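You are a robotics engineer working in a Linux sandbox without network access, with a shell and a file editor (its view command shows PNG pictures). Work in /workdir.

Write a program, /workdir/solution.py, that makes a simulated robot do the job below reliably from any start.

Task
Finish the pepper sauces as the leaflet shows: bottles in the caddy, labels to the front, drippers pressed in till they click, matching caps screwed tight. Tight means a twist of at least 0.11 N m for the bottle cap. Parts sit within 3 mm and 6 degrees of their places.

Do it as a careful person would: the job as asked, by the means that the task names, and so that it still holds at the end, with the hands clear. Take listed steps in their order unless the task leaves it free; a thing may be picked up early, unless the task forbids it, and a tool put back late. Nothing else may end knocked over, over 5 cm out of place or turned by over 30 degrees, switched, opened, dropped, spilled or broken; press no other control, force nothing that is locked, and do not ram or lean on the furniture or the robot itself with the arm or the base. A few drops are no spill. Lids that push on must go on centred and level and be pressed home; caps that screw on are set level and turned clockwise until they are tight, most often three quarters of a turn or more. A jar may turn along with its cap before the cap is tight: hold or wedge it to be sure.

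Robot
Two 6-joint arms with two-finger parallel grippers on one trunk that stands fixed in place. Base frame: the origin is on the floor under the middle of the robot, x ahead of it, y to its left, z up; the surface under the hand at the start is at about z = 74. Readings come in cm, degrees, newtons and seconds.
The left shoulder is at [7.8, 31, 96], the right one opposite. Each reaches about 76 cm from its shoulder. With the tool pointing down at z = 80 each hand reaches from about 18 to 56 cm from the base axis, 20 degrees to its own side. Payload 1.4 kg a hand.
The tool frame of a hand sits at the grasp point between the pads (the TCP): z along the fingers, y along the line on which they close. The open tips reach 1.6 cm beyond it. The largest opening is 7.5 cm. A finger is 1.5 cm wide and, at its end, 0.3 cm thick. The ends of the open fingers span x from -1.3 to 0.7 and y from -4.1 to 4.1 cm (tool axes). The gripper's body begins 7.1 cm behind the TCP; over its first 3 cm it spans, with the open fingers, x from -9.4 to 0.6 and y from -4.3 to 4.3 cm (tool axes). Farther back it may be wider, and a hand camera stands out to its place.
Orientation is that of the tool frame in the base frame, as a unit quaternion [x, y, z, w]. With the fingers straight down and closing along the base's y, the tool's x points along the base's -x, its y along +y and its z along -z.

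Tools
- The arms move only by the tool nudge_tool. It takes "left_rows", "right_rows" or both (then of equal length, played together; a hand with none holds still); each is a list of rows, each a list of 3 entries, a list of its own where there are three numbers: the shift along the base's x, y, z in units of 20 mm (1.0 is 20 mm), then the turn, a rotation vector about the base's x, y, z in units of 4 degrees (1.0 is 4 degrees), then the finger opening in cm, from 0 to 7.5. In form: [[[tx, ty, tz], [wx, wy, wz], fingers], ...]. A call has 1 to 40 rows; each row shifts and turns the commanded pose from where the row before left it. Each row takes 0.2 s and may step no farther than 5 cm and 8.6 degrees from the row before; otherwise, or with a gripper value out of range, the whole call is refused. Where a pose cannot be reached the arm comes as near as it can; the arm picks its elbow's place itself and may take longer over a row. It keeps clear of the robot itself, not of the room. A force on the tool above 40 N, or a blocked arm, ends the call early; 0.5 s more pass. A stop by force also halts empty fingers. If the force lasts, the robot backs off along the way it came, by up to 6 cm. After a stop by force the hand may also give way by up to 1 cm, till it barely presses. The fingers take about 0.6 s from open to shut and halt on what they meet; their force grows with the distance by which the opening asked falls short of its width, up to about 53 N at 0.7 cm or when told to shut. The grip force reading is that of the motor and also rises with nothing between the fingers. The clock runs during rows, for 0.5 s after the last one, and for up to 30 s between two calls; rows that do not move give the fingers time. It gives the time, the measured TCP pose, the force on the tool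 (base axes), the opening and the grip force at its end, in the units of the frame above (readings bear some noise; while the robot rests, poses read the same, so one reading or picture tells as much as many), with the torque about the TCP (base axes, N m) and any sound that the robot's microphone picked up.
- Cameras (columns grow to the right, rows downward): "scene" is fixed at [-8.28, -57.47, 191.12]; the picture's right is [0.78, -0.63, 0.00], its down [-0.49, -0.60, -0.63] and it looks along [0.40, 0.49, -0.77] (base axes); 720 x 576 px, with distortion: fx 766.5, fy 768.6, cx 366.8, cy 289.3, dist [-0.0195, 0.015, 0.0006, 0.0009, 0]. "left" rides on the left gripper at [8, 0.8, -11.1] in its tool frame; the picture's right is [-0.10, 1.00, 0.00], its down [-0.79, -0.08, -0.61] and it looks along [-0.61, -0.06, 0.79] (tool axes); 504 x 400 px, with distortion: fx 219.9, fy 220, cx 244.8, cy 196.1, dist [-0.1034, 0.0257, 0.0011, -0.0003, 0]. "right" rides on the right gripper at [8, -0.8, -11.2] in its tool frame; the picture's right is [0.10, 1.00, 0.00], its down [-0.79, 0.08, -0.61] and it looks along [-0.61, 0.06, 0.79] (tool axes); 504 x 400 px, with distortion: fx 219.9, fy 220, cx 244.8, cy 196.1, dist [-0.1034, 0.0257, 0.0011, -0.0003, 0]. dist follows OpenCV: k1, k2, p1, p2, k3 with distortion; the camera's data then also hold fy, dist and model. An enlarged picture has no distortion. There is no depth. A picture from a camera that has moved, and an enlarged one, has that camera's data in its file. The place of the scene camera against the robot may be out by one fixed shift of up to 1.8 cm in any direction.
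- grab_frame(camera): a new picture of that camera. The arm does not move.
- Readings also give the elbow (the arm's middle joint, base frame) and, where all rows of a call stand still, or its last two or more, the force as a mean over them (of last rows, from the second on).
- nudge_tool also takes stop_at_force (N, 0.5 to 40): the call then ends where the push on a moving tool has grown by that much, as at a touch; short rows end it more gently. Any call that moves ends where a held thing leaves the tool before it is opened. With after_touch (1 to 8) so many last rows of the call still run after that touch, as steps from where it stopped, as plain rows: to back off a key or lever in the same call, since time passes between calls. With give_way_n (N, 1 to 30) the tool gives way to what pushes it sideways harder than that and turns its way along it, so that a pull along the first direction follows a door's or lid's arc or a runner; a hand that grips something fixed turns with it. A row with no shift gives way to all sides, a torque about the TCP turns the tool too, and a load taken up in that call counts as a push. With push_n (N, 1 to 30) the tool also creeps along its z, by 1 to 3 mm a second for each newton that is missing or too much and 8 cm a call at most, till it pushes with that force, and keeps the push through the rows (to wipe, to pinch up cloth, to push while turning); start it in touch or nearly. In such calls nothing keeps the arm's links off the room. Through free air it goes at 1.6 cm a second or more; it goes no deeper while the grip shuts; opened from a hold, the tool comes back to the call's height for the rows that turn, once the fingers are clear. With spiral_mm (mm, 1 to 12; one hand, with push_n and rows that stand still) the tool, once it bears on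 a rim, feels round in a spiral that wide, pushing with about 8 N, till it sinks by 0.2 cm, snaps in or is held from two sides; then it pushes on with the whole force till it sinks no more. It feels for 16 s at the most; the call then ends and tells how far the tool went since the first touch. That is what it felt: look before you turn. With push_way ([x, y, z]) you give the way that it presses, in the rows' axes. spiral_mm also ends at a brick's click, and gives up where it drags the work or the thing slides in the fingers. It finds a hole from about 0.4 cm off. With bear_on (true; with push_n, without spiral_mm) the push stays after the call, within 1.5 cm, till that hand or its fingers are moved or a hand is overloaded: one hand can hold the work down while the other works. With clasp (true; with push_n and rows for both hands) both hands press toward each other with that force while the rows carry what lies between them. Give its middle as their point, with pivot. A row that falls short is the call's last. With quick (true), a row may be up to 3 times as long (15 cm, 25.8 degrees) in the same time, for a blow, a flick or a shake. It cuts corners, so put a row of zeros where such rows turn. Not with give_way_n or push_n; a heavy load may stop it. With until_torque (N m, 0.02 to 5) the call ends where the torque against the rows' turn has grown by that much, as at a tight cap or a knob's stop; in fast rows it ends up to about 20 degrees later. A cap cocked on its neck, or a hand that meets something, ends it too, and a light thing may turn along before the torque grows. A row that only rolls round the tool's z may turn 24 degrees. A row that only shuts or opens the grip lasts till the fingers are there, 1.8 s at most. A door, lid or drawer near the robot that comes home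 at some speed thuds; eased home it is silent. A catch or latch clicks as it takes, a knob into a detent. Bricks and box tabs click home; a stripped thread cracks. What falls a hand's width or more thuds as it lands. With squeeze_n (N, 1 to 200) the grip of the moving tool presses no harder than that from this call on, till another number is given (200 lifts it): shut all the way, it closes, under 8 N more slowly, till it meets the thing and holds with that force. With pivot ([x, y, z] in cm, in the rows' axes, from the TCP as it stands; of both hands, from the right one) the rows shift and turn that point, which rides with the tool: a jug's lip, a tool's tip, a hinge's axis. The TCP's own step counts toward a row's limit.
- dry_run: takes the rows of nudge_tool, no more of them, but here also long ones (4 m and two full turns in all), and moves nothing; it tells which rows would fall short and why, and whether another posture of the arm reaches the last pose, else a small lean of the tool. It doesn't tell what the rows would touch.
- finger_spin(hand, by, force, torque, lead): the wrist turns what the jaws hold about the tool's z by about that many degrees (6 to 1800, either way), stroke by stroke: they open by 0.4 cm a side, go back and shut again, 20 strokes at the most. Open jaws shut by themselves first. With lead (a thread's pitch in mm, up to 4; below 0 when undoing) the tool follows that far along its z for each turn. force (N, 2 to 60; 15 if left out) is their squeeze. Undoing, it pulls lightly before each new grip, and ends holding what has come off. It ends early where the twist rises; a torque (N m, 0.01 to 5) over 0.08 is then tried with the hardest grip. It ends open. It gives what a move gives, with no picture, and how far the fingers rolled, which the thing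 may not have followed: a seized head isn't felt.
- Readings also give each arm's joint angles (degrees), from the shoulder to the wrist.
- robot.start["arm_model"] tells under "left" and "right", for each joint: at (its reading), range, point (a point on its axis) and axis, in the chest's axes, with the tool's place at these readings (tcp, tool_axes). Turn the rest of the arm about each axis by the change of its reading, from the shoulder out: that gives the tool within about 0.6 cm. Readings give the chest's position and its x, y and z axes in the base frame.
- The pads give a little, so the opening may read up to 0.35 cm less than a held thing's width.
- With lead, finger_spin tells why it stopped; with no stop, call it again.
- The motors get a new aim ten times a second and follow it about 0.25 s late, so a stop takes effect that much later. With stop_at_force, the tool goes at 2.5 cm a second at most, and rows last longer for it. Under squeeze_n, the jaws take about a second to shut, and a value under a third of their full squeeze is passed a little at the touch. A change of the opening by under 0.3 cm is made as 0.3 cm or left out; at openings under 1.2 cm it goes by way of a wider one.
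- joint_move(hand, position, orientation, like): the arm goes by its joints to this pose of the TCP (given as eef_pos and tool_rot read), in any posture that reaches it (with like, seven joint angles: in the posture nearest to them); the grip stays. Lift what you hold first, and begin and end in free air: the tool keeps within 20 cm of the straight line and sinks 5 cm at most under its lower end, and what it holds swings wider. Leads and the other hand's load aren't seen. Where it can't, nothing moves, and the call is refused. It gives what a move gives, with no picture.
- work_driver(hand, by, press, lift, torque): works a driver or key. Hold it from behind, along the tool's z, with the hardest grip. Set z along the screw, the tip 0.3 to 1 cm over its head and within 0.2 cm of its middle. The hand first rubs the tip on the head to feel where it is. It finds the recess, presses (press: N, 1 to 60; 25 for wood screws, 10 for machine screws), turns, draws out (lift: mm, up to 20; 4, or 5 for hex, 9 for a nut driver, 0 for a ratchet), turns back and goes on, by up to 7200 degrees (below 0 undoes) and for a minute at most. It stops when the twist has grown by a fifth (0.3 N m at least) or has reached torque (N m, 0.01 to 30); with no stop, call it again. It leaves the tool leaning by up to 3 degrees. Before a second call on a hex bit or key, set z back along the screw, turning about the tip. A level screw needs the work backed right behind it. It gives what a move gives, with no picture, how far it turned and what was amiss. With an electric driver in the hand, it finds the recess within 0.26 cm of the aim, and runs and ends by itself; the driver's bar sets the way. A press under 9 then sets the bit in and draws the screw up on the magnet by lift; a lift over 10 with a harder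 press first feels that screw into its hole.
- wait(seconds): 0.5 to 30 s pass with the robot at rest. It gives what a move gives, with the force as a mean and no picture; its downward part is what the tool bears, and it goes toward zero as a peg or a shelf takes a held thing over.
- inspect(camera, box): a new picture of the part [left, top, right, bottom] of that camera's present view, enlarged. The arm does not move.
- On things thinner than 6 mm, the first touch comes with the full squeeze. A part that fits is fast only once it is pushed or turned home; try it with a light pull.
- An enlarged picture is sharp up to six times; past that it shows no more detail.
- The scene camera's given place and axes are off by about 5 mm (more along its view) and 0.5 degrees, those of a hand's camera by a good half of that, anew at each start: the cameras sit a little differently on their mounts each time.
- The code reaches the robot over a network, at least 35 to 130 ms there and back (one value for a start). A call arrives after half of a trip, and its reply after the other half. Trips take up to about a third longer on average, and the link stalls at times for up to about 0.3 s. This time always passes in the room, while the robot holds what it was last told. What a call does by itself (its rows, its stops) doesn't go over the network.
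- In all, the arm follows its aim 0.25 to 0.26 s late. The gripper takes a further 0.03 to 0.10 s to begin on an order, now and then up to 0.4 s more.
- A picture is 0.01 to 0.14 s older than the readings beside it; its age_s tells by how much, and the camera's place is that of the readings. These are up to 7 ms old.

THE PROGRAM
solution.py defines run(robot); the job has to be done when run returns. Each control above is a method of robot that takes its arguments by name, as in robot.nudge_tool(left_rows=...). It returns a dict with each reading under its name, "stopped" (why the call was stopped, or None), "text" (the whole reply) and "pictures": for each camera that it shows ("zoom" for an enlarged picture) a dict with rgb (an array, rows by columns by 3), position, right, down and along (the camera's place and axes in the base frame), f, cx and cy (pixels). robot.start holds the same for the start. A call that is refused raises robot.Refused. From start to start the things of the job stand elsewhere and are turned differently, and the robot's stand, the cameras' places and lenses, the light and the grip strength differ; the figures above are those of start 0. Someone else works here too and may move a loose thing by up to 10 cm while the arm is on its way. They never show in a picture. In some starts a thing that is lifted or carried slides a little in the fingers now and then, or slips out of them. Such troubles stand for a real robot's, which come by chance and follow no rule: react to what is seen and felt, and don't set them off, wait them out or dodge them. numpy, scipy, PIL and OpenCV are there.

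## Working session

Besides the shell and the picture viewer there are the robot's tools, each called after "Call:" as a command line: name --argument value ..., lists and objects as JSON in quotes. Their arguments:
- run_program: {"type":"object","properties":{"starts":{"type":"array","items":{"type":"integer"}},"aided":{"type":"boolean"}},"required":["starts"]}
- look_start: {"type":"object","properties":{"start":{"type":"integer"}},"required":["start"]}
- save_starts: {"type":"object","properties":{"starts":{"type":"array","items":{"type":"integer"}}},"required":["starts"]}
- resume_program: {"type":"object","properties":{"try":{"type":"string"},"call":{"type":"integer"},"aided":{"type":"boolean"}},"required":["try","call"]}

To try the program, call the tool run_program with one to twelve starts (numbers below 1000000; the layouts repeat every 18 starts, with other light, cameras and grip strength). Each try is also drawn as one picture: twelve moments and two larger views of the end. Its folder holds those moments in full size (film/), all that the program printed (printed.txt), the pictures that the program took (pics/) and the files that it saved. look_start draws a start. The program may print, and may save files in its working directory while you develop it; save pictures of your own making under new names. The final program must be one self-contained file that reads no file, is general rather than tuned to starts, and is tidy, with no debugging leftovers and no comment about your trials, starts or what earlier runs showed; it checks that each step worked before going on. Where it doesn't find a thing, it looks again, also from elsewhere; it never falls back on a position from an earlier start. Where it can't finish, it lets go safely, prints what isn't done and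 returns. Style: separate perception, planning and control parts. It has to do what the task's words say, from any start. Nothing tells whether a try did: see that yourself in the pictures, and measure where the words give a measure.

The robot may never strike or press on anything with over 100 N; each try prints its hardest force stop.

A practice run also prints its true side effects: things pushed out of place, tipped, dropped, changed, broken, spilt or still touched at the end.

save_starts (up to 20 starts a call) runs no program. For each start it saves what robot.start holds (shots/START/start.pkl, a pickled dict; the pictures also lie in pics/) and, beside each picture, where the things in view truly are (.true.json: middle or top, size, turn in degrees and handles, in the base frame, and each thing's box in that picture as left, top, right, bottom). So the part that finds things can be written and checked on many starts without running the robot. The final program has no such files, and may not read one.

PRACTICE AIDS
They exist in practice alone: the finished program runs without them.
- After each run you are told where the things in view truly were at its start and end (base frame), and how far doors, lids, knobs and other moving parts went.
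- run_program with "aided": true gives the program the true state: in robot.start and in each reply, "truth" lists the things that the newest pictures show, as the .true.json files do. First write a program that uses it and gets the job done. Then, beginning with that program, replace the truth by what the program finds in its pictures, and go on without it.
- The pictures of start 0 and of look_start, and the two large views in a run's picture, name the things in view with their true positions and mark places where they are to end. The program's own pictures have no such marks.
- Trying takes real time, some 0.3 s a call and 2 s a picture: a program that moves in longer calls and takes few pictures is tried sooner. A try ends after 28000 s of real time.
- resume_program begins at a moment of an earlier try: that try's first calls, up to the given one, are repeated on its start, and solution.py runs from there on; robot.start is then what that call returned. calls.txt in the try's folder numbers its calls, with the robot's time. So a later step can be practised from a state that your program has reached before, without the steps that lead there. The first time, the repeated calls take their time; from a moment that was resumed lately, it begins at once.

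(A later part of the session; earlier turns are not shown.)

```bash
cd /workdir/dev; cat src/b_scene.py src/c_planning.py
```

```text
def seeds(view, thing, known):
    """Places at which the picture shows a large enough patch of the thing's colour with table round it,
    and none of the known things."""
    mask, wood = np.uint8(view.mask(thing.colour) & (view.blind == 0)), view.mask("wood")
    for other in known:
        if other.colour == thing.colour:
            mask[cv2.dilate(view.silhouette(other.shape, other.pose), np.ones((5, 5))) > 0] = 0
    mask = cv2.morphologyEx(cv2.morphologyEx(mask, cv2.MORPH_OPEN, np.ones((2, 2))), cv2.MORPH_CLOSE, np.ones((5, 5)))
    count, labels, stats, middles = cv2.connectedComponentsWithStats(mask)
    found = []
    for label in range(1, count):
        frame = thing.shape.resting(view.on_level(middles[label], TABLE + (thing.shape.middle - thing.shape.bottom)[2]))
        area = stats[label, cv2.CC_STAT_AREA]
        if area > 15 and 15 < frame[0, 3] < 80 and abs(frame[1, 3]) < 65:
            share = area / max(view.silhouette(thing.shape, frame, glass=0).sum(), 1)
            near, far = (cv2.dilate(np.uint8(labels == label), np.ones((size, size))) for size in (5, 13))
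            if 0.2 < share < 3 and wood[far > near].mean() > 0.25:
                found.append((abs(np.log(share / 0.8)), frame))
    return [frame for _, frame in sorted(found, key=lambda seed: seed[0])[:3]]


def share_of(view, mask, points, others=()):
    """The share of the points that lie on the mask, of those in plain sight, and the share in plain sight."""
    values, seen = view.lookup(mask, points)[0], view.in_sight(points, others)
    return values[seen].sum() / max(seen.sum(), 1), seen.mean()


def coverage(view, thing, frame, others):
    """How well a thing's colour fills its outline, but for labels and the like, and keeps within it; at most 1.
    A thing that is mostly hidden gets the benefit of the doubt where it is known to be."""
    inside, mask = view.silhouette(thing.shape, frame, glass=0), view.mask(thing.colour)
    distance = norm(apply(frame, thing.shape.middle) - view.eye)
    band = np.ones((2 * int(0.8 * view.f / max(distance, 8)) + 1,) * 2)
    around = (cv2.dilate(inside, band) > inside) & (view.blind == 0)
    for other in others:
        around &= view.silhouette(*other) == 0
    shown = (inside > 0) & ~view.hidden(thing.shape, frame, others)
    if shown.sum() < 0.2 * inside.sum() + 20:
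        return 0.5 if thing.known and apart(frame, thing.pose) < 1.5 else 0.0
    return min(mask[shown].mean() / (0.9 if thing.shape.kind is CAP else 0.7), 1) - mask[around].sum() / (around.sum() + 1)


def hollow_score(view, shape, frame):
    """How well the end of a cap that faces the camera agrees with its pose: the open end is dark within its rim."""
    own = frame @ shape.tipping
    eye, circle_points = apply(inv(own), view.eye), about_z(np.arange(0, 360, 15))[..., 0]
    is_open, end = eye[2] < CAP.middle[2], (eye[2] > CAP.middle[2]) * CAP_TOP * UP
    if shape.kind is not CAP or abs(eye[2] - end[2]) < 0.15 * norm(eye):
        return 0.0
    rim, inside = (view.lookup(view.tint[..., 2], apply(own, end + radius * circle_points))[0] for radius in (1.29, 1.0))
    return np.clip(np.median(rim - inside) - 0.2, -0.15, 0.15) * (1 if is_open else -1)


class Scene:
    """Where the parts are, as last seen."""

    def __init__(self):
        self.caddy, self.rest = Thing("caddy", CADDY, "brown"), Thing("dripper rest", REST, "brown")
        self.bottles = {colour: Thing(colour + " bottle", BOTTLE, colour) for colour in COLOURS}
        self.caps = {colour: Thing(colour + " cap", CAP, colour) for colour in COLOURS}
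        self.drippers = [Thing("dripper", DRIPPER, "white") for _ in COLOURS]
        self.things = [self.caddy, *self.bottles.values(), self.rest, *self.drippers, *self.caps.values()]
        for slot, dripper in enumerate(self.drippers, -1):
            dripper.sit(self.rest, pose([slot * REST_PITCH, 0, REST_TOP]))
        self.near_edge = 60.0

    def loose(self):
        return [thing for thing in self.things if thing.known and thing.carrier is None]

    def missing(self):
        return [thing for thing in self.things if thing.local is None and thing.sought < 2]

    def riders(self, carrier):
        return [thing for thing in self.things if thing.carrier is carrier]

    def pocket(self, colour):
        """Where a bottle belongs in the caddy's frame, with its label toward the caddy's strip; None till the label is found."""
        place, front = pose([(COLOURS.index(colour) - 1) * POCKET_PITCH, 0, POCKET_FLOOR]), self.bottles[colour].front
        return None if front is None else self.caddy.front @ place @ inv(front)

    def around(self, thing, frame):
        """The shapes and poses of what may hide a thing that stands at `frame`."""
        nearby = [(other.shape, other.pose) for other in self.things
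                  if other is not thing and other.known and not other.rides_on(thing)]
        riding = [(rider.shape, frame @ rider.local) for rider in self.riders(thing)]
        riding += [(top.shape, frame @ rider.local @ top.local) for rider in self.riders(thing) for top in self.riders(rider)]
        return riding + [(shape, at) for shape, at in nearby if apart(at, frame) < shape.radius + thing.shape.radius + 14]

    def gap(self, shape, frame, ignore=()):
        """How far a shape at each of some upright poses stays from the loose things."""
        points = np.vstack([apply(other.pose, other.shape.cloud) for other in self.loose() if other not in ignore])
        out = np.abs(apply(inv(frame), points)[..., :2]) - shape.foot[:, :2].max(0)
        return norm(np.maximum(out, 0), axis=-1).min(-1)

    def examine(self, view, thing, guess, radius, yaws, lean):
        """The best fit of an upright thing near a guess, for a camera whose lean is in doubt by `lean`.
        Its `score` tells how well its colour fills its outline. The caddy is fitted together with the bottles in it."""
        shape, mask = thing.shape, view.mask(thing.colour)
        bottles = self.riders(thing) if shape is CADDY else []
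        whole = laden_caddy(tuple(round(bottle.seat[0, 3], 1) for bottle in bottles)) if bottles else shape
        shift = max(1.0, np.radians(lean) * norm(place_of(guess) - view.eye))
        slack = np.array([shift, shift, shift, lean + 1.5, lean + 1.5, 6 if shape.period else 0.1])

        def others(frame):
            return self.around(thing, frame)[len(bottles):]

        def fitted(frame, outline=None):
            if outline is not None:
                fit = fit_edges(view, shape, frame, slack, self.around(thing, frame), outline)
                frame = fit.frame
            if outline is None or bottles:
                fit = fit_edges(view, whole, frame, slack, others(frame))
            fit.score = coverage(view, thing, fit.frame, self.around(thing, fit.frame))
            return fit

        def matched(frame, across, depth):
            return fitted(match_edges(view, whole, frame, across, depth, others(frame)))

        def merit(fit):
            return fit.merit() - 0.03 * (radius < 2) * apart(fit.frame, guess)

        trials = [match_mask(view, shape, guess @ spun(yaw), mask, radius, self.around(thing, guess)) for yaw in yaws]
        fits = [fitted(frame, mask) for frame, score in sorted(trials, key=lambda trial: -trial[1])[:3] if score > 0.1]
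        best = max(fits, key=merit, default=Fit(guess))
        if thing.known and radius < 5 and not best.sure:
            best = max(best, matched(guess, 1.5, 1.0), key=merit)
        start = levelled(best.frame if radius > 2 else guess, shape.middle)
        for yaw in (0, -10, 10, -20, 20)[:5 if shape is BOTTLE else 1]:
            if best.score > 0.4 and (best.share < 0.86 or yaw == 0):
                best = max(best, matched(start @ spun(yaw), 1.0, 1.0), key=merit)
        if shape is CADDY and best.score > 0.4:
            best = max(best, fitted(match_pockets(view, best.frame, self.around(thing, best.frame))), key=merit)
            start = best.frame
            for lengthwise in (-1.2, 1.2, -2.4, 2.4, -3.6, 3.6)[:2 if radius < 2 else 6]:
                best = max(best, matched(start @ pose([lengthwise, 0, 0]), 0.7, 0.7), key=merit)
        return best

    def identify(self, view, thing, guess, radius, lean):
        """The best fit of a thing that may lie any way up. The thing takes on that lie."""
        pixel, found = view.project(apply(guess, thing.shape.middle)), []
        for shape in LIES[thing.shape.kind]:
            thing.shape, place = shape, view.on_level(pixel, TABLE + (shape.middle - shape.bottom)[2])
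            fits = [self.examine(view, thing, shape.resting(place), radius, range(0, shape.period or 1, 15), lean)]
            if shape.period == 360:
                fits.append(self.examine(view, thing, fits[0].frame @ spun(180), 3, (0,), lean))
            found += [(fit.merit() + hollow_score(view, shape, fit.frame), shape, fit) for fit in fits]
        _, thing.shape, fit = max(found, key=lambda one: one[0])
        return fit

    def track_held(self, view, thing, hand):
        """The best fit of a held thing, which may have slid between the pads and pivoted about them.
        While it is all but hidden, it is taken to lie as it did."""
        others = [other for other in self.around(thing, thing.pose) if other[0] is not REST]
        if len(visible_edges(view, thing.shape, thing.pose, others)[0]) < 50:
            return Fit(thing.pose, 0.5)
        slack = np.array([0.4, 0.12, 0.4, 1, 3, 1])
        best = fit_edges(view, thing.shape, thing.pose, slack, others, axes=hand)
        for radius, pivot in itertools.product((0.9, 2.5), (0, 4, -4, 9, -9, 15, -15, 23, -23, 32, -32)):
            start = hand @ pose(rotation=turn([0, pivot, 0])) @ thing.local
            fit = fit_edges(view, thing.shape, match_edges(view, thing.shape, start, radius, radius / 2, others), slack, others, axes=hand)
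            if fit.share > best.share + 0.04 * bool(pivot) and fit.count > max(0.7 * best.count, 30):
                best = fit
            if best.share > (0.88 if radius < 1 and abs(pivot) < 20 else 0.7):
                break
        if thing.shape is not BOTTLE:
            return best
        # A bottle's long edges look the same however far it has slid, so its colour has to tell.
        evidence = np.where(view.hidden(BOTTLE, best.frame, others), 0, 2.0 * view.mask(thing.colour) - 1)
        evidence /= view.silhouette(BOTTLE, best.frame, glass=0).sum() + 1
        starts = best.frame @ pose(-1.35 * UP), *(thing.pose @ pose(np.outer(np.arange(0, 2.8, 0.3), -UP)))
        fits = [best, *(fit_edges(view, BOTTLE, start, slack, others, axes=hand) for start in starts)]
        return max(fits, key=lambda fit: fit.share + (evidence * view.silhouette(BOTTLE, fit.frame, glass=0)).sum() + 0.03 * (fit is best))

    def track_standing(self, view, thing):
        """The best fit of a thing that stands close before the hand. Of a bottle with a dripper in it
        little shows but faint glass, so that is kept to the height that its pocket gives it."""
        others = [other for other in self.around(thing, thing.pose) if other[0] is not REST]
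        if not any(rider.shape is DRIPPER for rider in self.riders(thing)):
            shape = DRIPPER_HEAD if thing.shape is DRIPPER else thing.shape
            fits = []
            for across, depth in ((0.9, 0.5), (1.6, 1.4)):
                guess = match_edges(view, shape, thing.pose, across, depth, others)
                fits.append(fit_edges(view, shape, guess, np.array([0.3, 0.3, 0.3, 0.5, 0.5, 1]), others))
                if fits[0].share > 0.7:
                    break
            return fits[-1] if fits[-1].share > fits[0].share + 0.1 else fits[0]
        others = [other for other in others if other[0] is not DRIPPER or apart(other[1], thing.pose) > 2]
        guess = match_edges(view, PLUGGED, thing.pose, 0.9, 0.25, others)
        neck, level = (apply(frame, BOTTLE_TOP * UP) for frame in (guess, thing.carrier.pose @ thing.seat))
        guess = shifted(guess, view.on_level(view.project(neck), level[2]) - neck)
        return fit_edges(view, PLUGGED, guess, np.array([0.3, 0.3, 0.03, 0.5, 0.5, 1]), others)

    def stands_free(self, view, thing, frame):
        """Whether the table shows round the foot of a thing, as it does not round a drawing or a part of another."""
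        ring = thing.shape.foot * (1 + 1.2 / np.abs(thing.shape.foot).max(0).clip(0.1))
        wood, seen = share_of(view, view.mask("wood"), apply(frame, ring), [(thing.shape, frame), *self.around(thing, frame)])
        middle = apply(frame, thing.shape.middle)
        inside = [(np.abs(apply(inv(other.pose), middle)[:2]) < other.shape.foot[:, :2].max(0) + 0.5).all()
                  for other in self.loose() if other is not thing]
        return wood > 0.45 and seen > 0.1 and not any(inside)

    def bears_out(self, view, thing, fit, anew, doubt):
        """Whether a fit is that of a thing on the table, for a camera whose height is in doubt by so much.
        More is asked of a thing that is found anew."""
        leeway = (0.08 if fit.sure else 0.04) * norm(place_of(fit.frame) - view.eye) + 3 * doubt
        if tilt_of(fit.frame) > 12 or abs(apply(fit.frame, thing.shape.bottom)[2] - TABLE) > leeway:
            return False
        if anew and (fit.share < (0.78 if thing.astray and not thing.sought else 0.68) or not self.stands_free(view, thing, fit.frame)):
            return False
        return fit.sure or (fit.score > 0.55 and fit.share > 0.55 and fit.count > 30)

    def face_points(self, thing, side):
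        """Where a bottle's label or the caddy's strip would be if this side were its front, and the way it faces."""
        patch = grid(np.linspace(-10, 10, 30), [-4], [1.8, 2.5, 3.2]) if thing is self.caddy else grid(
            np.linspace(-1.1, 1.1, 7), [-2], np.linspace(4.3, 7.2, 9))
        frame = thing.pose @ spun(side * thing.shape.period)
        return apply(frame, patch), -frame[:3, 1]

    def read_faces(self, view, thing):
        """Add what a picture shows of a bottle's label or of the caddy's strip."""
        others = self.around(thing, thing.pose)
        for side in range(len(thing.faces)):
            points, normal = self.face_points(thing, side)
            toward = view.eye - points.mean(0)
            if normal @ toward > 0.2 * norm(toward):
                paper, seen = share_of(view, view.mask("paper"), points, others)
                plain = share_of(view, view.mask(thing.colour), points, others)[0]
                thing.faces[side] += (seen > 0.4) * seen * (int(paper > 0.4) - int(paper < 0.15 and plain > 0.4))


# ======================================================================================
# Planning: what the arms can reach, and ways that keep clear of things
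# ======================================================================================

JOINTS = [0, 1, 3, 4, 5, 6]     # the arm model lists a seventh joint, which is fixed
SHOULDER, ELBOW = 1, 2
SPILL = 30.0                    # how far an open bottle may lean


class Kinematics:
    """One arm's joints, built from the robot's own model."""

    def __init__(self, model, chest):
        self.rest = np.array(model["at"])[JOINTS]
        self.low, self.high = np.array(model["range"], float)[JOINTS].T
        self.low[ELBOW] += 10
        self.points = apply(chest, np.array(model["point"])[JOINTS])
        axes = np.array(model["axis"])[JOINTS] @ chest[:3, :3].T
        self.axes = axes / norm(axes, axis=1, keepdims=True)
        self.tool = chest @ pose(model["tcp"], Rotation.from_matrix(np.array(model["tool_axes"]).T).as_matrix())
        self.shoulder = self.points[0]

    def forward(self, joints):
        """The tool's pose, its shift and turn per degree of each joint, and the joints' places."""
        spins = turn(self.axes * (joints - self.rest)[..., None])
        links = pose(self.points - (spins @ self.points[..., None])[..., 0], spins)
        for k in range(1, 6):
            links[..., k, :, :] = links[..., k - 1, :, :] @ links[..., k, :, :]
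        axes, points = ((links[..., :3, :3] @ own[..., None])[..., 0] for own in (self.axes, self.points))
        points, tool = points + place_of(links), links[..., -1, :, :] @ self.tool
        shifts = np.radians(np.cross(axes, place_of(tool)[..., None, :] - points))
        return tool, np.concatenate([shifts, axes], -1).swapaxes(-1, -2), points

    def radial(self, point):
        return bearing(point - self.shoulder)

    def distance(self, point):
        return norm((point - self.shoulder)[..., :2], axis=-1)

    def twist(self, tool):
        """The hand's heading, counted from the way out from the shoulder."""
        return wrap(heading_of(tool) - self.radial(place_of(tool)))

    def inverse(self, target, joints=None, slack=0.002):
        """Joints for poses. They are not numbers where a pose is missed by more than `slack` cm, or ten times as many degrees."""
        if joints is None:
            joints = np.tile(self.rest, (*target.shape[:-2], 1))
            joints[..., 0] += self.axes[0, 2] * (self.radial(place_of(target)) - self.radial(place_of(self.tool)))
            joints[..., 5] += self.axes[5, 2] * (self.twist(target) - self.twist(self.tool))
        scale = np.array([1, 1, 1, 0.1, 0.1, 0.1])
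        for _ in range(20):
            tool, jacobian, _ = self.forward(joints)
            error = scale * np.concatenate([place_of(target - tool), turn_of(target @ inv(tool))], -1)
            miss = norm(error, axis=-1, keepdims=True)
            if miss.max() < 0.002:
                break
            back = jacobian.swapaxes(-1, -2) * scale
            pull = (back @ error[..., None])[..., 0]
            back = back * np.where(pull > 0, joints < self.high, joints > self.low)[..., None]
            step = np.linalg.solve(back @ back.swapaxes(-1, -2) + 2e-5 * np.eye(6), back @ error[..., None])[..., 0]
            joints = np.clip(joints + step * 25 / np.maximum(np.abs(step).max(-1, keepdims=True), 25), self.low, self.high)
        return np.where(miss < slack, joints, np.nan)

    def margin(self, joints):
        """Degrees left to the nearest joint limit, or to an elbow that is too straight for fine moves."""
        return np.nan_to_num(np.minimum(joints - self.low - 8 * np.eye(6)[ELBOW], self.high - joints).min(-1), nan=-90.0)

    def straight(self, start, target, step=2.5):
        """Poses along a straight way with gentle ends. The heading turns the way round that the wrist allows."""
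        swing = self.twist(target) - self.twist(start) + wrap(self.radial(place_of(target)) - self.radial(place_of(start)))
        shift, lean = place_of(target - start), turn_of(about_z(-swing) @ target[:3, :3] @ start[:3, :3].T)
        count = int(1.4 * max(norm(shift) / step, np.hypot(swing, norm(lean)) / 7.0)) + 1
        share = np.arange(1, count + 1) / count
        share -= 0.4 * np.sin(2 * np.pi * share) / (2 * np.pi)
        return pose(place_of(start) + np.outer(share, shift),
                    about_z(swing * share) @ turn(np.outer(share, lean)) @ start[:3, :3])


def box(low, high, frame=np.eye(4)):
    return inv(frame @ pose(np.add(low, high) / 2)), np.subtract(high, low) / 2


class Space:
    """The room that an arm has: between the parts, the robot, the parked other arm and the unsurveyed surroundings."""

    def __init__(self, scene, arms):
        self.scene, self.arms = scene, arms
        self.fixed = [box((-99, -47, 0), (15, 47, 85))]
        self.fixed += [box(arm.kinematics.shoulder + [-6, -6, -20], arm.kinematics.shoulder + [6, 6, 9]) for arm in arms]
        self.bounds, self.taken, self.leeway = [], np.zeros((0, 3)), 0.0

    def occupied(self):
        corners = apply(self.scene.caddy.pose, CADDY.foot) - [1.5, 0, 0]
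        return np.vstack([corners, *(place_of(thing.pose) for thing in self.scene.loose())])

    def fence(self):
        """Keep the arms to the stretch of table that the parts take up, or did at first: beyond it stand the leaflets and other things."""
        taken, self.bounds = np.vstack([self.taken, self.occupied()]), []
        for low, high, beside, gap, lean in ((0, 99, 2, 7.0, 20.0), (-99, 5, 4, 4.3, 8.0), (-99, 15, 12, 4.3, 8.0)):
            own = taken[(taken[:, 1] > low - beside) & (taken[:, 1] < high + beside)]
            foot = pose((own[:, 0].max(initial=40) + gap + self.leeway, 0, TABLE), turn([0, lean, 0]))
            self.bounds.append(box((0, low, 0), (40, high, 27), foot))
        self.bounds.append(box((15, max(taken[:, 1].max() + 14, 44), 0), (99, 199, 110)))
        self.bounds.append(box((15, -199, 0), (99, min(taken[:, 1].min() - 11, -39), 110)))

    def widen(self):
        """Venture a little farther out, where the fence leaves no way to do the job."""
        self.leeway = min(self.leeway + 1.0, 3.0)
        self.fence()

    def clearance(self, arm, joints, opening, load=None, ignore=()):
        """The least gap to anything, for each of some postures. The fingers may come close to the table."""
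        boxes = self.fixed + self.bounds
        for thing in self.scene.things:
            if thing.known and thing not in ignore and thing.base is not load:
                boxes += [box(loft.rings.min((0, 1)), loft.rings.max((0, 1)), thing.pose @ thing.shape.tipping)
                          for loft in thing.shape.solids]
        tools, balls = arm.balls(joints)
        cloud = apply(tools, hand_shape(round(opening, 1)).cloud)
        if load is not None:
            cloud = np.concatenate([cloud, apply(tools @ load.local, load.shape.cloud)], 1)
        gaps = np.minimum(cloud[..., 2].min(1) + 2, (balls[..., 2] - balls[..., 3]).min(1)) - TABLE
        if load is not None and load.shape is BOTTLE:
            gaps = np.minimum(gaps, SPILL - tilt_of(tools @ load.local))
        points = np.concatenate([balls[..., :3], cloud], 1).astype(np.float32)
        radii = np.r_[balls[0, :, 3], np.zeros(cloud.shape[1])]
        for frame, half in boxes:
            out = np.abs(apply(frame, points)) - half
            gaps = np.minimum(gaps, (norm(np.maximum(out, 0), axis=-1) + np.minimum(out.max(-1), 0) - radii).min(1))
        other = self.arms[arm is self.arms[0]]
        theirs = other.balls(other.solve(other.parking))[1]
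        between = norm(balls[:, :, None, :3] - theirs[:, :3], axis=-1) - balls[:, :, None, 3] - theirs[:, 3]
        return np.minimum(gaps, between.min((1, 2)) - 2)

    def cost(self, arm, tools, opening, load=None, ignore=()):
        """How awkward each of some hand poses is; infinite where it is out of reach or blocked."""
        flat = tools.reshape(-1, 4, 4)
        joints, cost = arm.solve(flat), np.full(len(flat), np.inf)
        margin = arm.kinematics.margin(joints)
        good = margin > 2
        if good.any():
            gaps = self.clearance(arm, joints[good], opening, load, ignore)
            cramped = np.maximum(2.0 - gaps, 0) ** 2 + 4 * np.maximum(1 - margin[good] / 15, 0) ** 2
            cost[good] = np.where(gaps > 0.25, cramped, np.inf)
        return cost.reshape(tools.shape[:-2])

    @staticmethod
    def detours(kinematics, start, target):
        """Poses along ways from one pose to another: straight, then going up and in toward the shoulder more and more."""
        ends = np.array([start, target])
        reach = kinematics.distance(place_of(ends))[:, None]
        yield kinematics.straight(start, target)
        for rise, pull in sorted(grid([0, 4, 8, 12, 17], [0, 4, 9, 15]).tolist(), key=sum):
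            inward = (kinematics.shoulder - place_of(ends)) * [1, 1, 0] / reach * np.clip(reach - 30, 0, pull)
            stops = start, *shifted(ends, inward + np.outer(ends[:, 2, 3].max() + rise - ends[:, 2, 3], UP)), target
            yield np.concatenate([kinematics.straight(a, b) for a, b in zip(stops, stops[1:])])

    @staticmethod
    def escapes(kinematics, start, goal, gaps):
        """Ways by the joints alone that leave both ends farther and farther, each time to where there is most room."""
        steps = np.random.default_rng(0).normal(0, (4, 7, 9, 9, 6, 6), (120, 6))
        out, back = [start], [goal]
        for _ in range(5):
            for leg in (out, back):
                ways = np.linspace(leg[-1], np.clip(leg[-1] + steps, kinematics.low + 3, kinematics.high - 3), 5)[1:]
                room = gaps(ways.reshape(-1, 6)).reshape(4, -1)
                leg += list(ways[:, np.argmax(3 * np.minimum(room.min(0), 2) + np.minimum(room[-1], 10))])
            between = np.linspace(out[-1], back[-1], int(np.abs(out[-1] - back[-1]).max() / 3.5) + 2)
            yield np.vstack([out, between, back[::-1]])

    def way(self, arm, target):
        """Joints along a clear way to a pose; or None."""
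        gaps = functools.partial(self.clearance, arm, opening=arm.width if arm.load else max(arm.width, arm.opening), load=arm.load)
        goal, best = arm.solve(target), (-np.inf, None)
        if np.isnan(goal).any():
            return None
        wanted = min(3.0, gaps(np.array([arm.joints, goal])).min() - 0.15)
        enough = min(wanted - 0.5, 0.8)
        for paths, bar in ((map(arm.solve, self.detours(arm.kinematics, arm.pose, target)), wanted),
                           (self.escapes(arm.kinematics, arm.joints, goal, gaps), enough)):
            while best[0] < bar and (path := next(paths, None)) is not None:
                if not np.isnan(path).any():
                    best = max(best, (gaps(path).min(), path), key=lambda choice: choice[0])
        return best[1] if best[0] >= enough else None
```

```bash
cd /workdir/dev; sed -n 1,62p src/b_perception.py; cat src/c_tasks.py
```

```text
# ======================================================================================
# Perception: colour masks, coarse matching and edge fitting of the known shapes
# ======================================================================================

USUAL_WOOD = np.array([0.15, 0.26, 5.12])


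def chroma(rgb):
    """Log red over green, log green over blue, and log brightness."""
    log = np.log(cv2.GaussianBlur(rgb, (0, 0), 0.8).astype(np.float32) + 8)
    return np.dstack([log[..., 0] - log[..., 1], log[..., 1] - log[..., 2], log.mean(2)])


def camera_pose(picture):
    axes = np.array([picture["right"], picture["down"], picture["along"]]).T
    return pose(picture["position"], Rotation.from_matrix(axes).as_matrix())


class View:
    """A picture without distortion and the pose of its camera. Colours count from the table's wood."""

    def __init__(self, picture, frame, wood=USUAL_WOOD):
        self.rgb, self.frame = np.ascontiguousarray(picture["rgb"]), frame
        self.f, self.centre = float(picture["f"]), np.array([picture["cx"], picture["cy"]], float)
        self.size = np.array(self.rgb.shape[1::-1])
        self.blind = np.zeros(self.rgb.shape[:2], np.uint8)
        if "dist" in picture:
            lens = np.array([[self.f, 0, self.centre[0]], [0, self.f, self.centre[1]], [0, 0, 1]])
            raw = lens.copy()
            raw[1, 1] = picture.get("fy", self.f)
            self.rgb = cv2.undistort(self.rgb, raw, np.asarray(picture["dist"], float), None, lens)
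        self.log = np.log(self.rgb.astype(np.float32) + 20)
        self.tint = chroma(self.rgb) - np.asarray(wood, np.float32)

    @property
    def eye(self):
        return self.frame[:3, 3]

    def project(self, points):
        local = (np.asarray(points) - self.eye) @ self.frame[:3, :3]
        return self.f * local[..., :2] / np.maximum(local[..., 2:], 0.5) + self.centre

    def ray(self, pixels):
        flat = (np.asarray(pixels, float) - self.centre) / self.f
        return np.concatenate([flat, np.ones(flat.shape[:-1] + (1,))], -1) @ self.frame[:3, :3].T

    def on_level(self, pixels, z):
        ray = self.ray(pixels)
        return self.eye + ray * (z - self.eye[2]) / np.minimum(ray[..., 2:], -1e-3)

    def lookup(self, image, points):
        """The image's values at points in space, and which of the points are in open view."""
        pixels = np.rint(self.project(points)).astype(int)
        inside = ((pixels >= 3) & (pixels < self.size - 3)).all(-1)
        x, y = np.moveaxis(np.clip(pixels, 0, self.size - 1), -1, 0)
        return image[y, x], inside & (self.blind[y, x] == 0)

    def silhouette(self, shape, frame, glass=1):
        image = np.zeros(self.blind.shape, np.uint8)
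        for loft in shape.solids:


class Grip:
    """The ways to take a kind of thing: hand poses in its frame, by tilt and by heading.

    They bring the tool's point `pad` to the thing's `point`. `stops` are how far back along the
    fingers the hand halts to look on its way in.
    """

    def __init__(self, point, headings, tilts, ease, opening, squeeze, width, stops, pad=(0, 0, 0), rise=0.0):
        tilt, heading = np.meshgrid(np.array(tilts, float), np.array(headings, float), indexing="ij")
        place = np.multiply.outer(rise * np.sin(np.radians(tilt)), UP) + point
        self.poses = hand_pose(place, heading, tilt) @ pose(-np.array(pad, float))
        self.point, self.awkward = np.array(point, float), ((tilt - ease[0]) / ease[1]) ** 2
        self.opening, self.squeeze, self.width, self.stops = opening, squeeze, width, stops


SQUARE, ROUND = range(0, 360, 90), range(0, 360, 15)
GRIPS = {
    BOTTLE: Grip((0, 0, 6.8), SQUARE, (7, 15, 25, 35, 45), (15, 18), 6.6, 30, 3.97, (9, 4.5, 1.5)),
    CAP: Grip((0, 0, 2.3), ROUND, (0, 10, 20, 30, 40), (5, 22), 5.2, 25, 2.87, (7, 3.5, 0)),
    DRIPPER: Grip((0, 0, 0.55), ROUND, (0, 6, 12, 18, 24, 30), (0, 12), 3.6, 30, 1.85, (6, 2.5, 0.6, 0), (0.05, 0, 1.2), 0.58),
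}


def righting_grip(lie):
    """The ways to take a fallen part. The best lean the hand far over, so that it can swing the part up."""
    usual, headings, tilts = GRIPS[lie.kind], (0, 180) if lie.period else ROUND[::2], np.arange(-40, 46, 5)
    point, pad, wanted, ease = {BOTTLE: (usual.point, 0.5, 25, 10), CAP: (CAP.middle, 0.6, 40, 9),
                                DRIPPER: (FLANGE / 2 * UP, 1.2, min(lie.lean, 90) - 50, 5)}[lie.kind]
    grip = Grip(apply(lie.tipping, point), headings, tilts, (0, 45), usual.opening, usual.squeeze, usual.width, usual.stops, (0.05, 0, pad))
    ready = np.outer(tilts, [-1, 1]) if lie.period else np.abs(tilts)[:, None]
    grip.awkward = grip.awkward + np.minimum(np.maximum(wanted - ready, 0) / ease, 3.5) ** 2
    return grip


GRIPS.update({lie: righting_grip(lie) for lies in LIES.values() for lie in lies[1:]})
WALL_GRIPS = [Grip((side * POCKET_PITCH / 2, 0, 3.7), (90, 270), (10, 20, 28, 36), (20, 25), 5.5, 25, 3.36, (9, 5, 2.5), (-0.3, 0, 0))
              for side in (-1, 1)]

# How far above its seat a thing begins to go in, and how far above that it halts for a picture.
ENTRY = {BOTTLE: CADDY_TOP - POCKET_FLOOR, DRIPPER: PLUG, CAP: BOTTLE_TOP + FLANGE - CAP_LOOSE}
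HOVERS = {BOTTLE: (2.3, 1.6, 1.0, 0.6), DRIPPER: (2.5, 1.8, 0.9, 0.45), CAP: (2.6, 1.9, 1.15, 0.5)}
SIGHTED = {BOTTLE: 27, DRIPPER: 15, CAP: 24}    # at a greater tilt of the hand, the camera judges the entry badly
DETOUR = {BOTTLE: 7, DRIPPER: 11, CAP: 7}       # the cost of a stopover on the table, where a dripper stands none too firmly
RIGHTING = {BOTTLE: 12, DRIPPER: 12, CAP: 24}   # a part that is set down leaning by up to this much settles by itself
SIGHTS = np.array([(0, 0, 15), (0, 0, 24), (3, 12, 20), (3, -12, 20), (3, 20, 24), (3, -20, 24)], float)

# Two fingertips against a side of the caddy, too low to tip it, steer it along a gentle arc. A push is given
# by the way that the fingers face and the turn for each cm.
PUSHES = np.vstack([grid((90, 270), np.arange(-3.5, 3.6, 0.25)), grid((0, 180), [0])])
ARCS = np.stack([np.linalg.matrix_power(pose(about_z(PUSHES @ [1, 0.5])[..., 0], about_z(PUSHES[:, 1])), length)
                 for length in range(24)], 1)
STANDOFF = pose([-2, 0, -6])    # from where the fingers come in to push


def least(costs):
    """The index of the least of the costs, or None if they are all infinite."""
    return np.unravel_index(np.argmin(costs), costs.shape) if np.isfinite(costs).any() else None


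def screened(point, eyes, others, margin):
    """For each of some places of a camera, how many of the other things come within a margin of its line to a point."""
    lines = np.linspace(point, eyes, 30).reshape(30, -1, 3)
    return np.sum([(shape.depth(apply(inv(frame), lines)) > -margin).any(0) for shape, frame in others]
                  + [np.zeros(lines.shape[1])], 0).reshape(eyes.shape[:-1])


def landing(thing, lie, short):
    """The hand's pose in the frame of a lie into which it sets its load down, with its tilt `short` of what that takes."""
    own = thing.local @ thing.shape.tipping
    lean = np.degrees(np.arctan2(-own[0, 2], -own[2, 2]))
    side = min((1, -1), key=lambda side: abs(wrap(lean - side * lie.lean)))
    tilt = wrap(lean - side * lie.lean)
    hand = hand_pose(np.zeros(3), 0, tilt - np.clip(tilt, -short, short))
    level = apply(hand @ thing.local, thing.shape.corners)[:, 2].min() - lie.bottom[2]
    yaw = 90 - 90 * side if lie.lean else yaw_of(hand @ own)
    return inv(upright(apply(hand @ thing.local, thing.shape.middle), yaw, level)) @ hand


class Planner:
    """Chooses grasps, places and points of view."""

    def __init__(self, scene, space, arms):
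        self.scene, self.space, self.arms = scene, space, arms
        self.failed = []        # grasps that did not come off

    def vantage(self, arm, thing, faces=False, tried=()):
        """The cost and the hand pose of a good view of a thing, or of those of its faces that are still in doubt."""
        middle = apply(thing.pose, thing.shape.middle)
        twist, tilt, sight = grid(range(-120, 121, 30), (0, 15, 30, 45), range(len(SIGHTS))).T
        sights = SIGHTS[sight.astype(int)] * (1.2 if thing.shape.radius > 7 else 1)
        tools = hand_pose(middle, arm.kinematics.radial(middle) + twist, tilt) @ pose(-sights)
        eyes = place_of(tools @ arm.mount)
        cost = norm(sights, axis=1) / 10 + np.abs(twist) / 120 + np.abs(tilt - 15) / 30
        cost += 3 * screened(middle, eyes, [(TRUNK, pose()), *self.scene.around(thing, thing.pose)[len(self.scene.riders(thing)):]], 1.5)
        for eye in tried:
            cost += 4 * (norm(eyes - eye, axis=1) < 7)
        for side in np.flatnonzero(faces & (thing.faces > -0.5)):
            facing = (eyes - middle) @ self.scene.face_points(thing, side)[1] / norm(eyes - middle, axis=1)
            cost -= 6 * np.clip((facing - 0.2) / 0.15, 0, 1)
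        cost += self.space.cost(arm, tools, OPEN, arm.load)
        cost += 5 * (tools[:, 2, 3] < TABLE + 14)
        return cost.min(), tools[cost.argmin()]

    def remoteness(self, thing):
        return min(arm.kinematics.distance(place_of(thing.pose)) for arm in self.arms)

    def approach_cost(self, arm, thing, grip, tools):
        """What it costs to bring the open fingers in to each of some grasps."""
        stops = np.stack([tools @ pose([0, 0, -back]) for back in {0, *grip.stops}])
        costs = self.space.cost(arm, stops, grip.opening, ignore=(thing, thing.carrier))
        again = sum(4 * (apart(tools, tool) < 2) * (norm(turn_of(tools @ inv(tool)), axis=-1) < 20) for tool in self.failed)
        return costs.max(0) + costs.mean(0) + again

    def pick_cost(self, arm, thing, grip):
        tools = thing.pose @ grip.poses
        lifted = self.space.cost(arm, shifted(tools, 2 * UP), grip.opening, ignore=(thing, thing.carrier))
        return self.approach_cost(arm, thing, grip, tools) + lifted + grip.awkward

    def place_cost(self, arm, thing, tools, holder=None):
        height = ENTRY[thing.shape.kind] + HOVERS[thing.shape.kind][0] + 0.3
        stops = np.stack([tools, shifted(tools, height * UP), tools @ pose([0, 0, -3])])
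        return self.space.cost(arm, stops, GRIPS[thing.shape].width + 1.4, ignore=(thing, holder)).sum(0)

    def seat_cost(self, arm, thing, holder, seat, hold):
        """What it costs to set a thing in its seat with the hand at `hold` on it. The camera should look down on the seat,
        past its neighbours."""
        tools, entry = holder.pose @ seat @ hold, ENTRY[thing.shape.kind] * UP
        neighbours = [(other.shape, other.pose) for other in self.scene.riders(self.scene.caddy) if other is not holder]
        hidden = screened(place_of(holder.pose @ seat).reshape(-1, 3)[0] + entry, place_of(tools @ arm.mount) + entry, neighbours, 0.5)
        flat = np.maximum(tilt_of(tools) - SIGHTED[thing.shape.kind], 0) / 5
        return self.place_cost(arm, thing, tools, holder) + flat ** 2 + 4 * hidden

    def onward_cost(self, arm, thing, holder, seat):
        """For each grasp of the upright thing, what it costs to set it in its seat, if that is known."""
        if seat is None:
            return np.zeros((1, 1))
        cost = self.seat_cost(arm, thing, holder, seat, GRIPS[thing.shape.kind].poses)
        return cost if thing.shape.kind.period else cost.min(1, keepdims=True)

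    def detour_cost(self, thing, holder, seat):
        """What it costs to get a thing to its seat by way of a stopover."""
        return DETOUR[thing.shape.kind] + min(self.onward_cost(arm, thing, holder, seat).min() for arm in self.arms)

    def grasp(self, thing, holder, seat, patience=0):
        """The arm and the grasp that take a thing to its seat, or to a stopover if that is better by more than `patience`,
        with their cost."""
        grip, choices, seat = GRIPS[thing.shape], [], None if thing.shape.lean else seat
        detour = self.detour_cost(thing, holder, seat) + patience
        for arm in self.arms:
            cost = self.pick_cost(arm, thing, grip) + np.minimum(self.onward_cost(arm, thing, holder, seat), detour)
            if least(cost) is not None:
                choices.append((cost.min(), arm, grip.poses[least(cost)]))
        return min(choices, key=lambda choice: choice[0], default=None)

    def seating(self, arm, holder, seat, patience):
        """The seat of a held thing, turned to suit the arm if the thing is round; None if a stopover would be better by
        more than `patience`."""
        thing = arm.load
        if seat is None or thing.shape.lean:
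            return None
        seats = seat @ spun(np.array([0] if thing.shape.period else ROUND))
        cost = self.seat_cost(arm, thing, holder, seats, inv(thing.local))
        if not cost.min() < self.detour_cost(thing, holder, seat) + patience:
            return None
        return seats[np.argmin(cost + np.abs(arm.kinematics.twist(holder.pose @ seats @ inv(thing.local))) / 90)]

    def free_spots(self, arm, shape, near, count):
        """Poses on open table within the stretch that the parts take up, the nearest first."""
        low, high = self.space.taken.min(0), self.space.taken.max(0)
        spots = upright(grid(np.arange(self.scene.near_edge + 5, high[0], 3), np.arange(low[1], high[1], 3)))
        reach = np.min([arm.kinematics.distance(place_of(spots)) for arm in self.arms], 0)
        awkward = apart(spots, near) / 10 + np.maximum(np.abs(reach - 34) - 6, 0) + 2 * np.maximum(7 - self.scene.gap(shape, spots), 0)
        awkward += np.maximum(arm.kinematics.distance(place_of(spots)) - 44, 0)
        return spots[np.argsort(awkward)[:count]]

    def stopover(self, arm, holder=None, seat=None):
        """How to set a held thing down, as nearly upright as the hand can turn it: so that it can be taken anew, or so that more
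        of its sides show. Gives its lie, its pose, and how far the hand's tilt falls short."""
        thing, kind = arm.load, arm.load.shape.kind
        spots = self.free_spots(arm, thing.shape, thing.pose if seat is None else holder.pose @ seat, 14)
        for lie in LIES[kind]:
            frames = lie.resting(place_of(spots)[:, None], np.arange(0, 360, 20))
            shorts, costs = np.linspace(0, RIGHTING[kind], 5), []
            for share, short in enumerate(shorts):
                costs.append(self.place_cost(arm, thing, frames @ landing(thing, lie, short)) + share ** 2 / 2)
                if np.min(costs) < share + 1 and not thing.shape.lean:
                    break
            cost = np.min(costs, 0) + np.arange(len(spots))[:, None] / 10
            if least(cost) is not None:
                cost += self.sequel_cost(arm, thing, lie, frames, holder, seat)
                return lie, frames[least(cost)], shorts[np.argmin(costs, 0)[least(cost)]]
        self.space.widen()
        raise Trouble(f"there is no place to set the {thing.name} down")

    def sequel_cost(self, arm, thing, lie, frames, holder, seat):
        """For each of some poses in which a thing may be set down, what it costs to go on from there."""
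        grip, costs = GRIPS[lie], [np.full(frames.shape[:-2], 40.0)]
        if lie is BOTTLE and thing.front is None:
            away = [yaw_of(frames) + side * lie.period - 90 - arm.kinematics.radial(place_of(frames))
                    for side in np.flatnonzero(thing.faces > -0.5)]
            return 4 * np.clip(np.cos(np.radians(away)), -0.2, 0.4).sum(0)
        headings = slice(None if lie.period else 1)     # a round thing can be taken from any side, however it was set down
        for other in self.arms:
            ahead = (grip.awkward + self.onward_cost(other, thing, holder, None if lie.lean else seat))[:, headings].ravel()
            for index in np.argsort(ahead)[:3]:
                tools = frames @ grip.poses[:, headings].reshape(-1, 4, 4)[index]
                costs.append(ahead[index] + self.approach_cost(other, thing, grip, tools))
        return np.min(costs, 0 if lie.period else (0, 2)).reshape(len(frames), -1)

    def strain(self, frames):
        """How far the pockets of a caddy at each of some poses lie beyond the easy reach of the arms:
        of the nearer one, of the one on the drippers' side, and of the other."""
        pockets = apply(frames, grid([-POCKET_PITCH, 0, POCKET_PITCH], [0], [0]))
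        main, other = (arm.kinematics.distance(pockets)
                       for arm in sorted(self.arms, key=lambda arm: arm.kinematics.distance(place_of(self.scene.rest.pose))))
        beyond = np.stack([(np.minimum(main, other) - 42) / 4, (main - 45) / 4, (other - 52) / 6, (28 - main) / 3])
        return (np.maximum(beyond, 0) ** 2).sum(0).max(-1)

    def caddy_spots(self):
        """Poses to which the caddy can slide, to be worked on with ease, and from which it can be pushed back; the best first."""
        scene, caddy = self.scene, self.scene.caddy
        moves = grid(np.arange(-21, 7, 1.5), np.arange(-18, 19, 1.5), range(-70, 71, 10))
        spots = shifted(caddy.pose @ spun(moves[:, 2]), moves * [1, 1, 0])
        astray = misfit(spots, caddy.pose) > 0.65
        cost = self.strain(spots) + np.abs(moves) @ [0.06, 0.06, 0.03] + 1.5 * moves.any(1) + 2 * astray
        cost += 0.5 * np.maximum(5 - scene.gap(CADDY, spots, [caddy]), 0)
        cost += 10 * moves.any(1) * np.maximum(scene.near_edge + 1.5 - apply(spots, CADDY.foot)[..., 0].min(1), 0)
        parts = [thing for thing in scene.things if thing is not scene.rest]
        for index in np.argsort(cost):
            if self.is_clear(glide(caddy.pose, spots[index], np.linspace(0, 1, 16)), [caddy]):
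                nearby = shifted(spots[index], [[-1.5, 0, 0], [0, -1, 0], [0, 1, 0]])
                if not astray[index] or all(self.way_back(spot, caddy.pose, 0.45, parts) for spot in nearby):
                    yield spots[index]

    def is_clear(self, path, ignore):
        gaps = self.scene.gap(CADDY, path, ignore)
        return gaps.min() > min(2.0, gaps[0] - 0.3)

    def escort_cost(self, arm, tools, opening, path, ignore):
        """For each of some hand poses on the caddy, what it costs to come in to it, go along a path with the caddy and leave."""
        along = path[np.linspace(0, len(path) - 1, 4).astype(int), None] @ tools.reshape(-1, 4, 4)
        stops = np.stack([*along, *(along[[0, -1]] @ STANDOFF)])
        return self.space.cost(arm, stops, opening, ignore=ignore).sum(0).reshape(tools.shape[:-2])

    def slide_grip(self, target):
        """The arm, the grip and the grasp with which to slide the empty caddy to a pose; or None."""
        caddy, choices = self.scene.caddy, []
        for arm, grip in itertools.product(self.arms, WALL_GRIPS):
            cost = grip.awkward + self.approach_cost(arm, caddy, grip, caddy.pose @ grip.poses)
            cost = cost + self.escort_cost(arm, grip.poses, grip.opening, glide(caddy.pose, target, np.linspace(0, 1, 4)), [caddy])
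            if least(cost) is not None:
                choices.append((cost.min(), arm, grip, grip.poses[least(cost)]))
        return min(choices, key=lambda choice: choice[0])[1:] if choices else None

    def shove(self, start, goal, tolerance, ignore):
        """The push that takes the caddy from one pose to within a misfit of another: the arm, its opening,
        the hand's pose on the caddy, and the caddy's motion; or None."""
        left = misfit(start @ ARCS, goal)
        cost = np.where(left < tolerance, left + apart(start @ ARCS, goal) / 10, np.inf)
        for way in np.argsort(cost.min(1))[:min(np.isfinite(cost).any(1).sum(), 12)]:
            side, motion = PUSHES[way, 0], ARCS[way, :max(cost[way].argmin(), 1) + 1]
            depth, opening = (CADDY.foot[:, 1].max(), 7.0) if side % 180 else (CADDY.foot[:, 0].max(), 5.0)
            feet = apply(start @ motion, CADDY.foot)[..., 0].min(1)
            if self.is_clear(start @ motion, ignore) and feet.min() > min(self.scene.near_edge + 1, feet[0] - 0.2):
                tools = spun(side) @ hand_pose([-depth, 0, 2.3], 0, np.array([41, 46, 51])) @ pose([0.35, 0, -FINGERTIP])
                costs = np.array([self.escort_cost(arm, tools, opening, start @ motion, ignore) for arm in self.arms])
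                if least(costs) is not None:
                    return self.arms[least(costs)[0]], opening, tools[least(costs)[1]], motion
        return None

    def way_back(self, start, goal, tolerance, ignore):
        """Like `shove`, but if need be it gives a push along the caddy's length, after which a second one will do."""
        for along in (0, 3, -3, 6, -6, 9, -9):
            between = start @ pose([along, 0, 0])
            choice = self.shove(between, goal, tolerance, ignore)
            choice = self.shove(start, between, 0.15, ignore) if choice and along else choice
            if choice:
                return choice
        return None

    def stroke(self, cap):
        """The arm, its tilt, and the headings along an easy clockwise stroke on a cap; or None."""
        point, choices = apply(cap.pose, GRIPS[CAP].point), []
        for arm, tilt in itertools.product(self.arms, (0, 10, 20, 30)):
            headings = arm.kinematics.radial(point) + np.arange(96, -97, -12)
            tools = hand_pose(point, headings, tilt)
            stops = np.stack([tools, shifted(tools, UP / 2), hand_pose(point, headings, tilt + 15) @ pose([0, 0, -6])])
            cost = self.space.cost(arm, stops, GRIPS[CAP].opening, ignore=(cap.carrier, *self.scene.riders(cap.carrier)))
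            for first, last in itertools.combinations(range(len(headings)), 2):
                if 4 <= last - first <= 11:
                    effort = cost[:2, first:last + 1].max() + cost[2, (first + last) // 2] / 2 + 30 / (last - first) + tilt / 10
                    choices.append((effort + abs(first + last - 16) / 20 + arm.kinematics.distance(point) / 20,
                                    arm, tilt, np.arange(headings[first], headings[last] - 1, -4)))
        best = min(choices, key=lambda choice: choice[0])
        return best[1:] if np.isfinite(best[0]) else None
```

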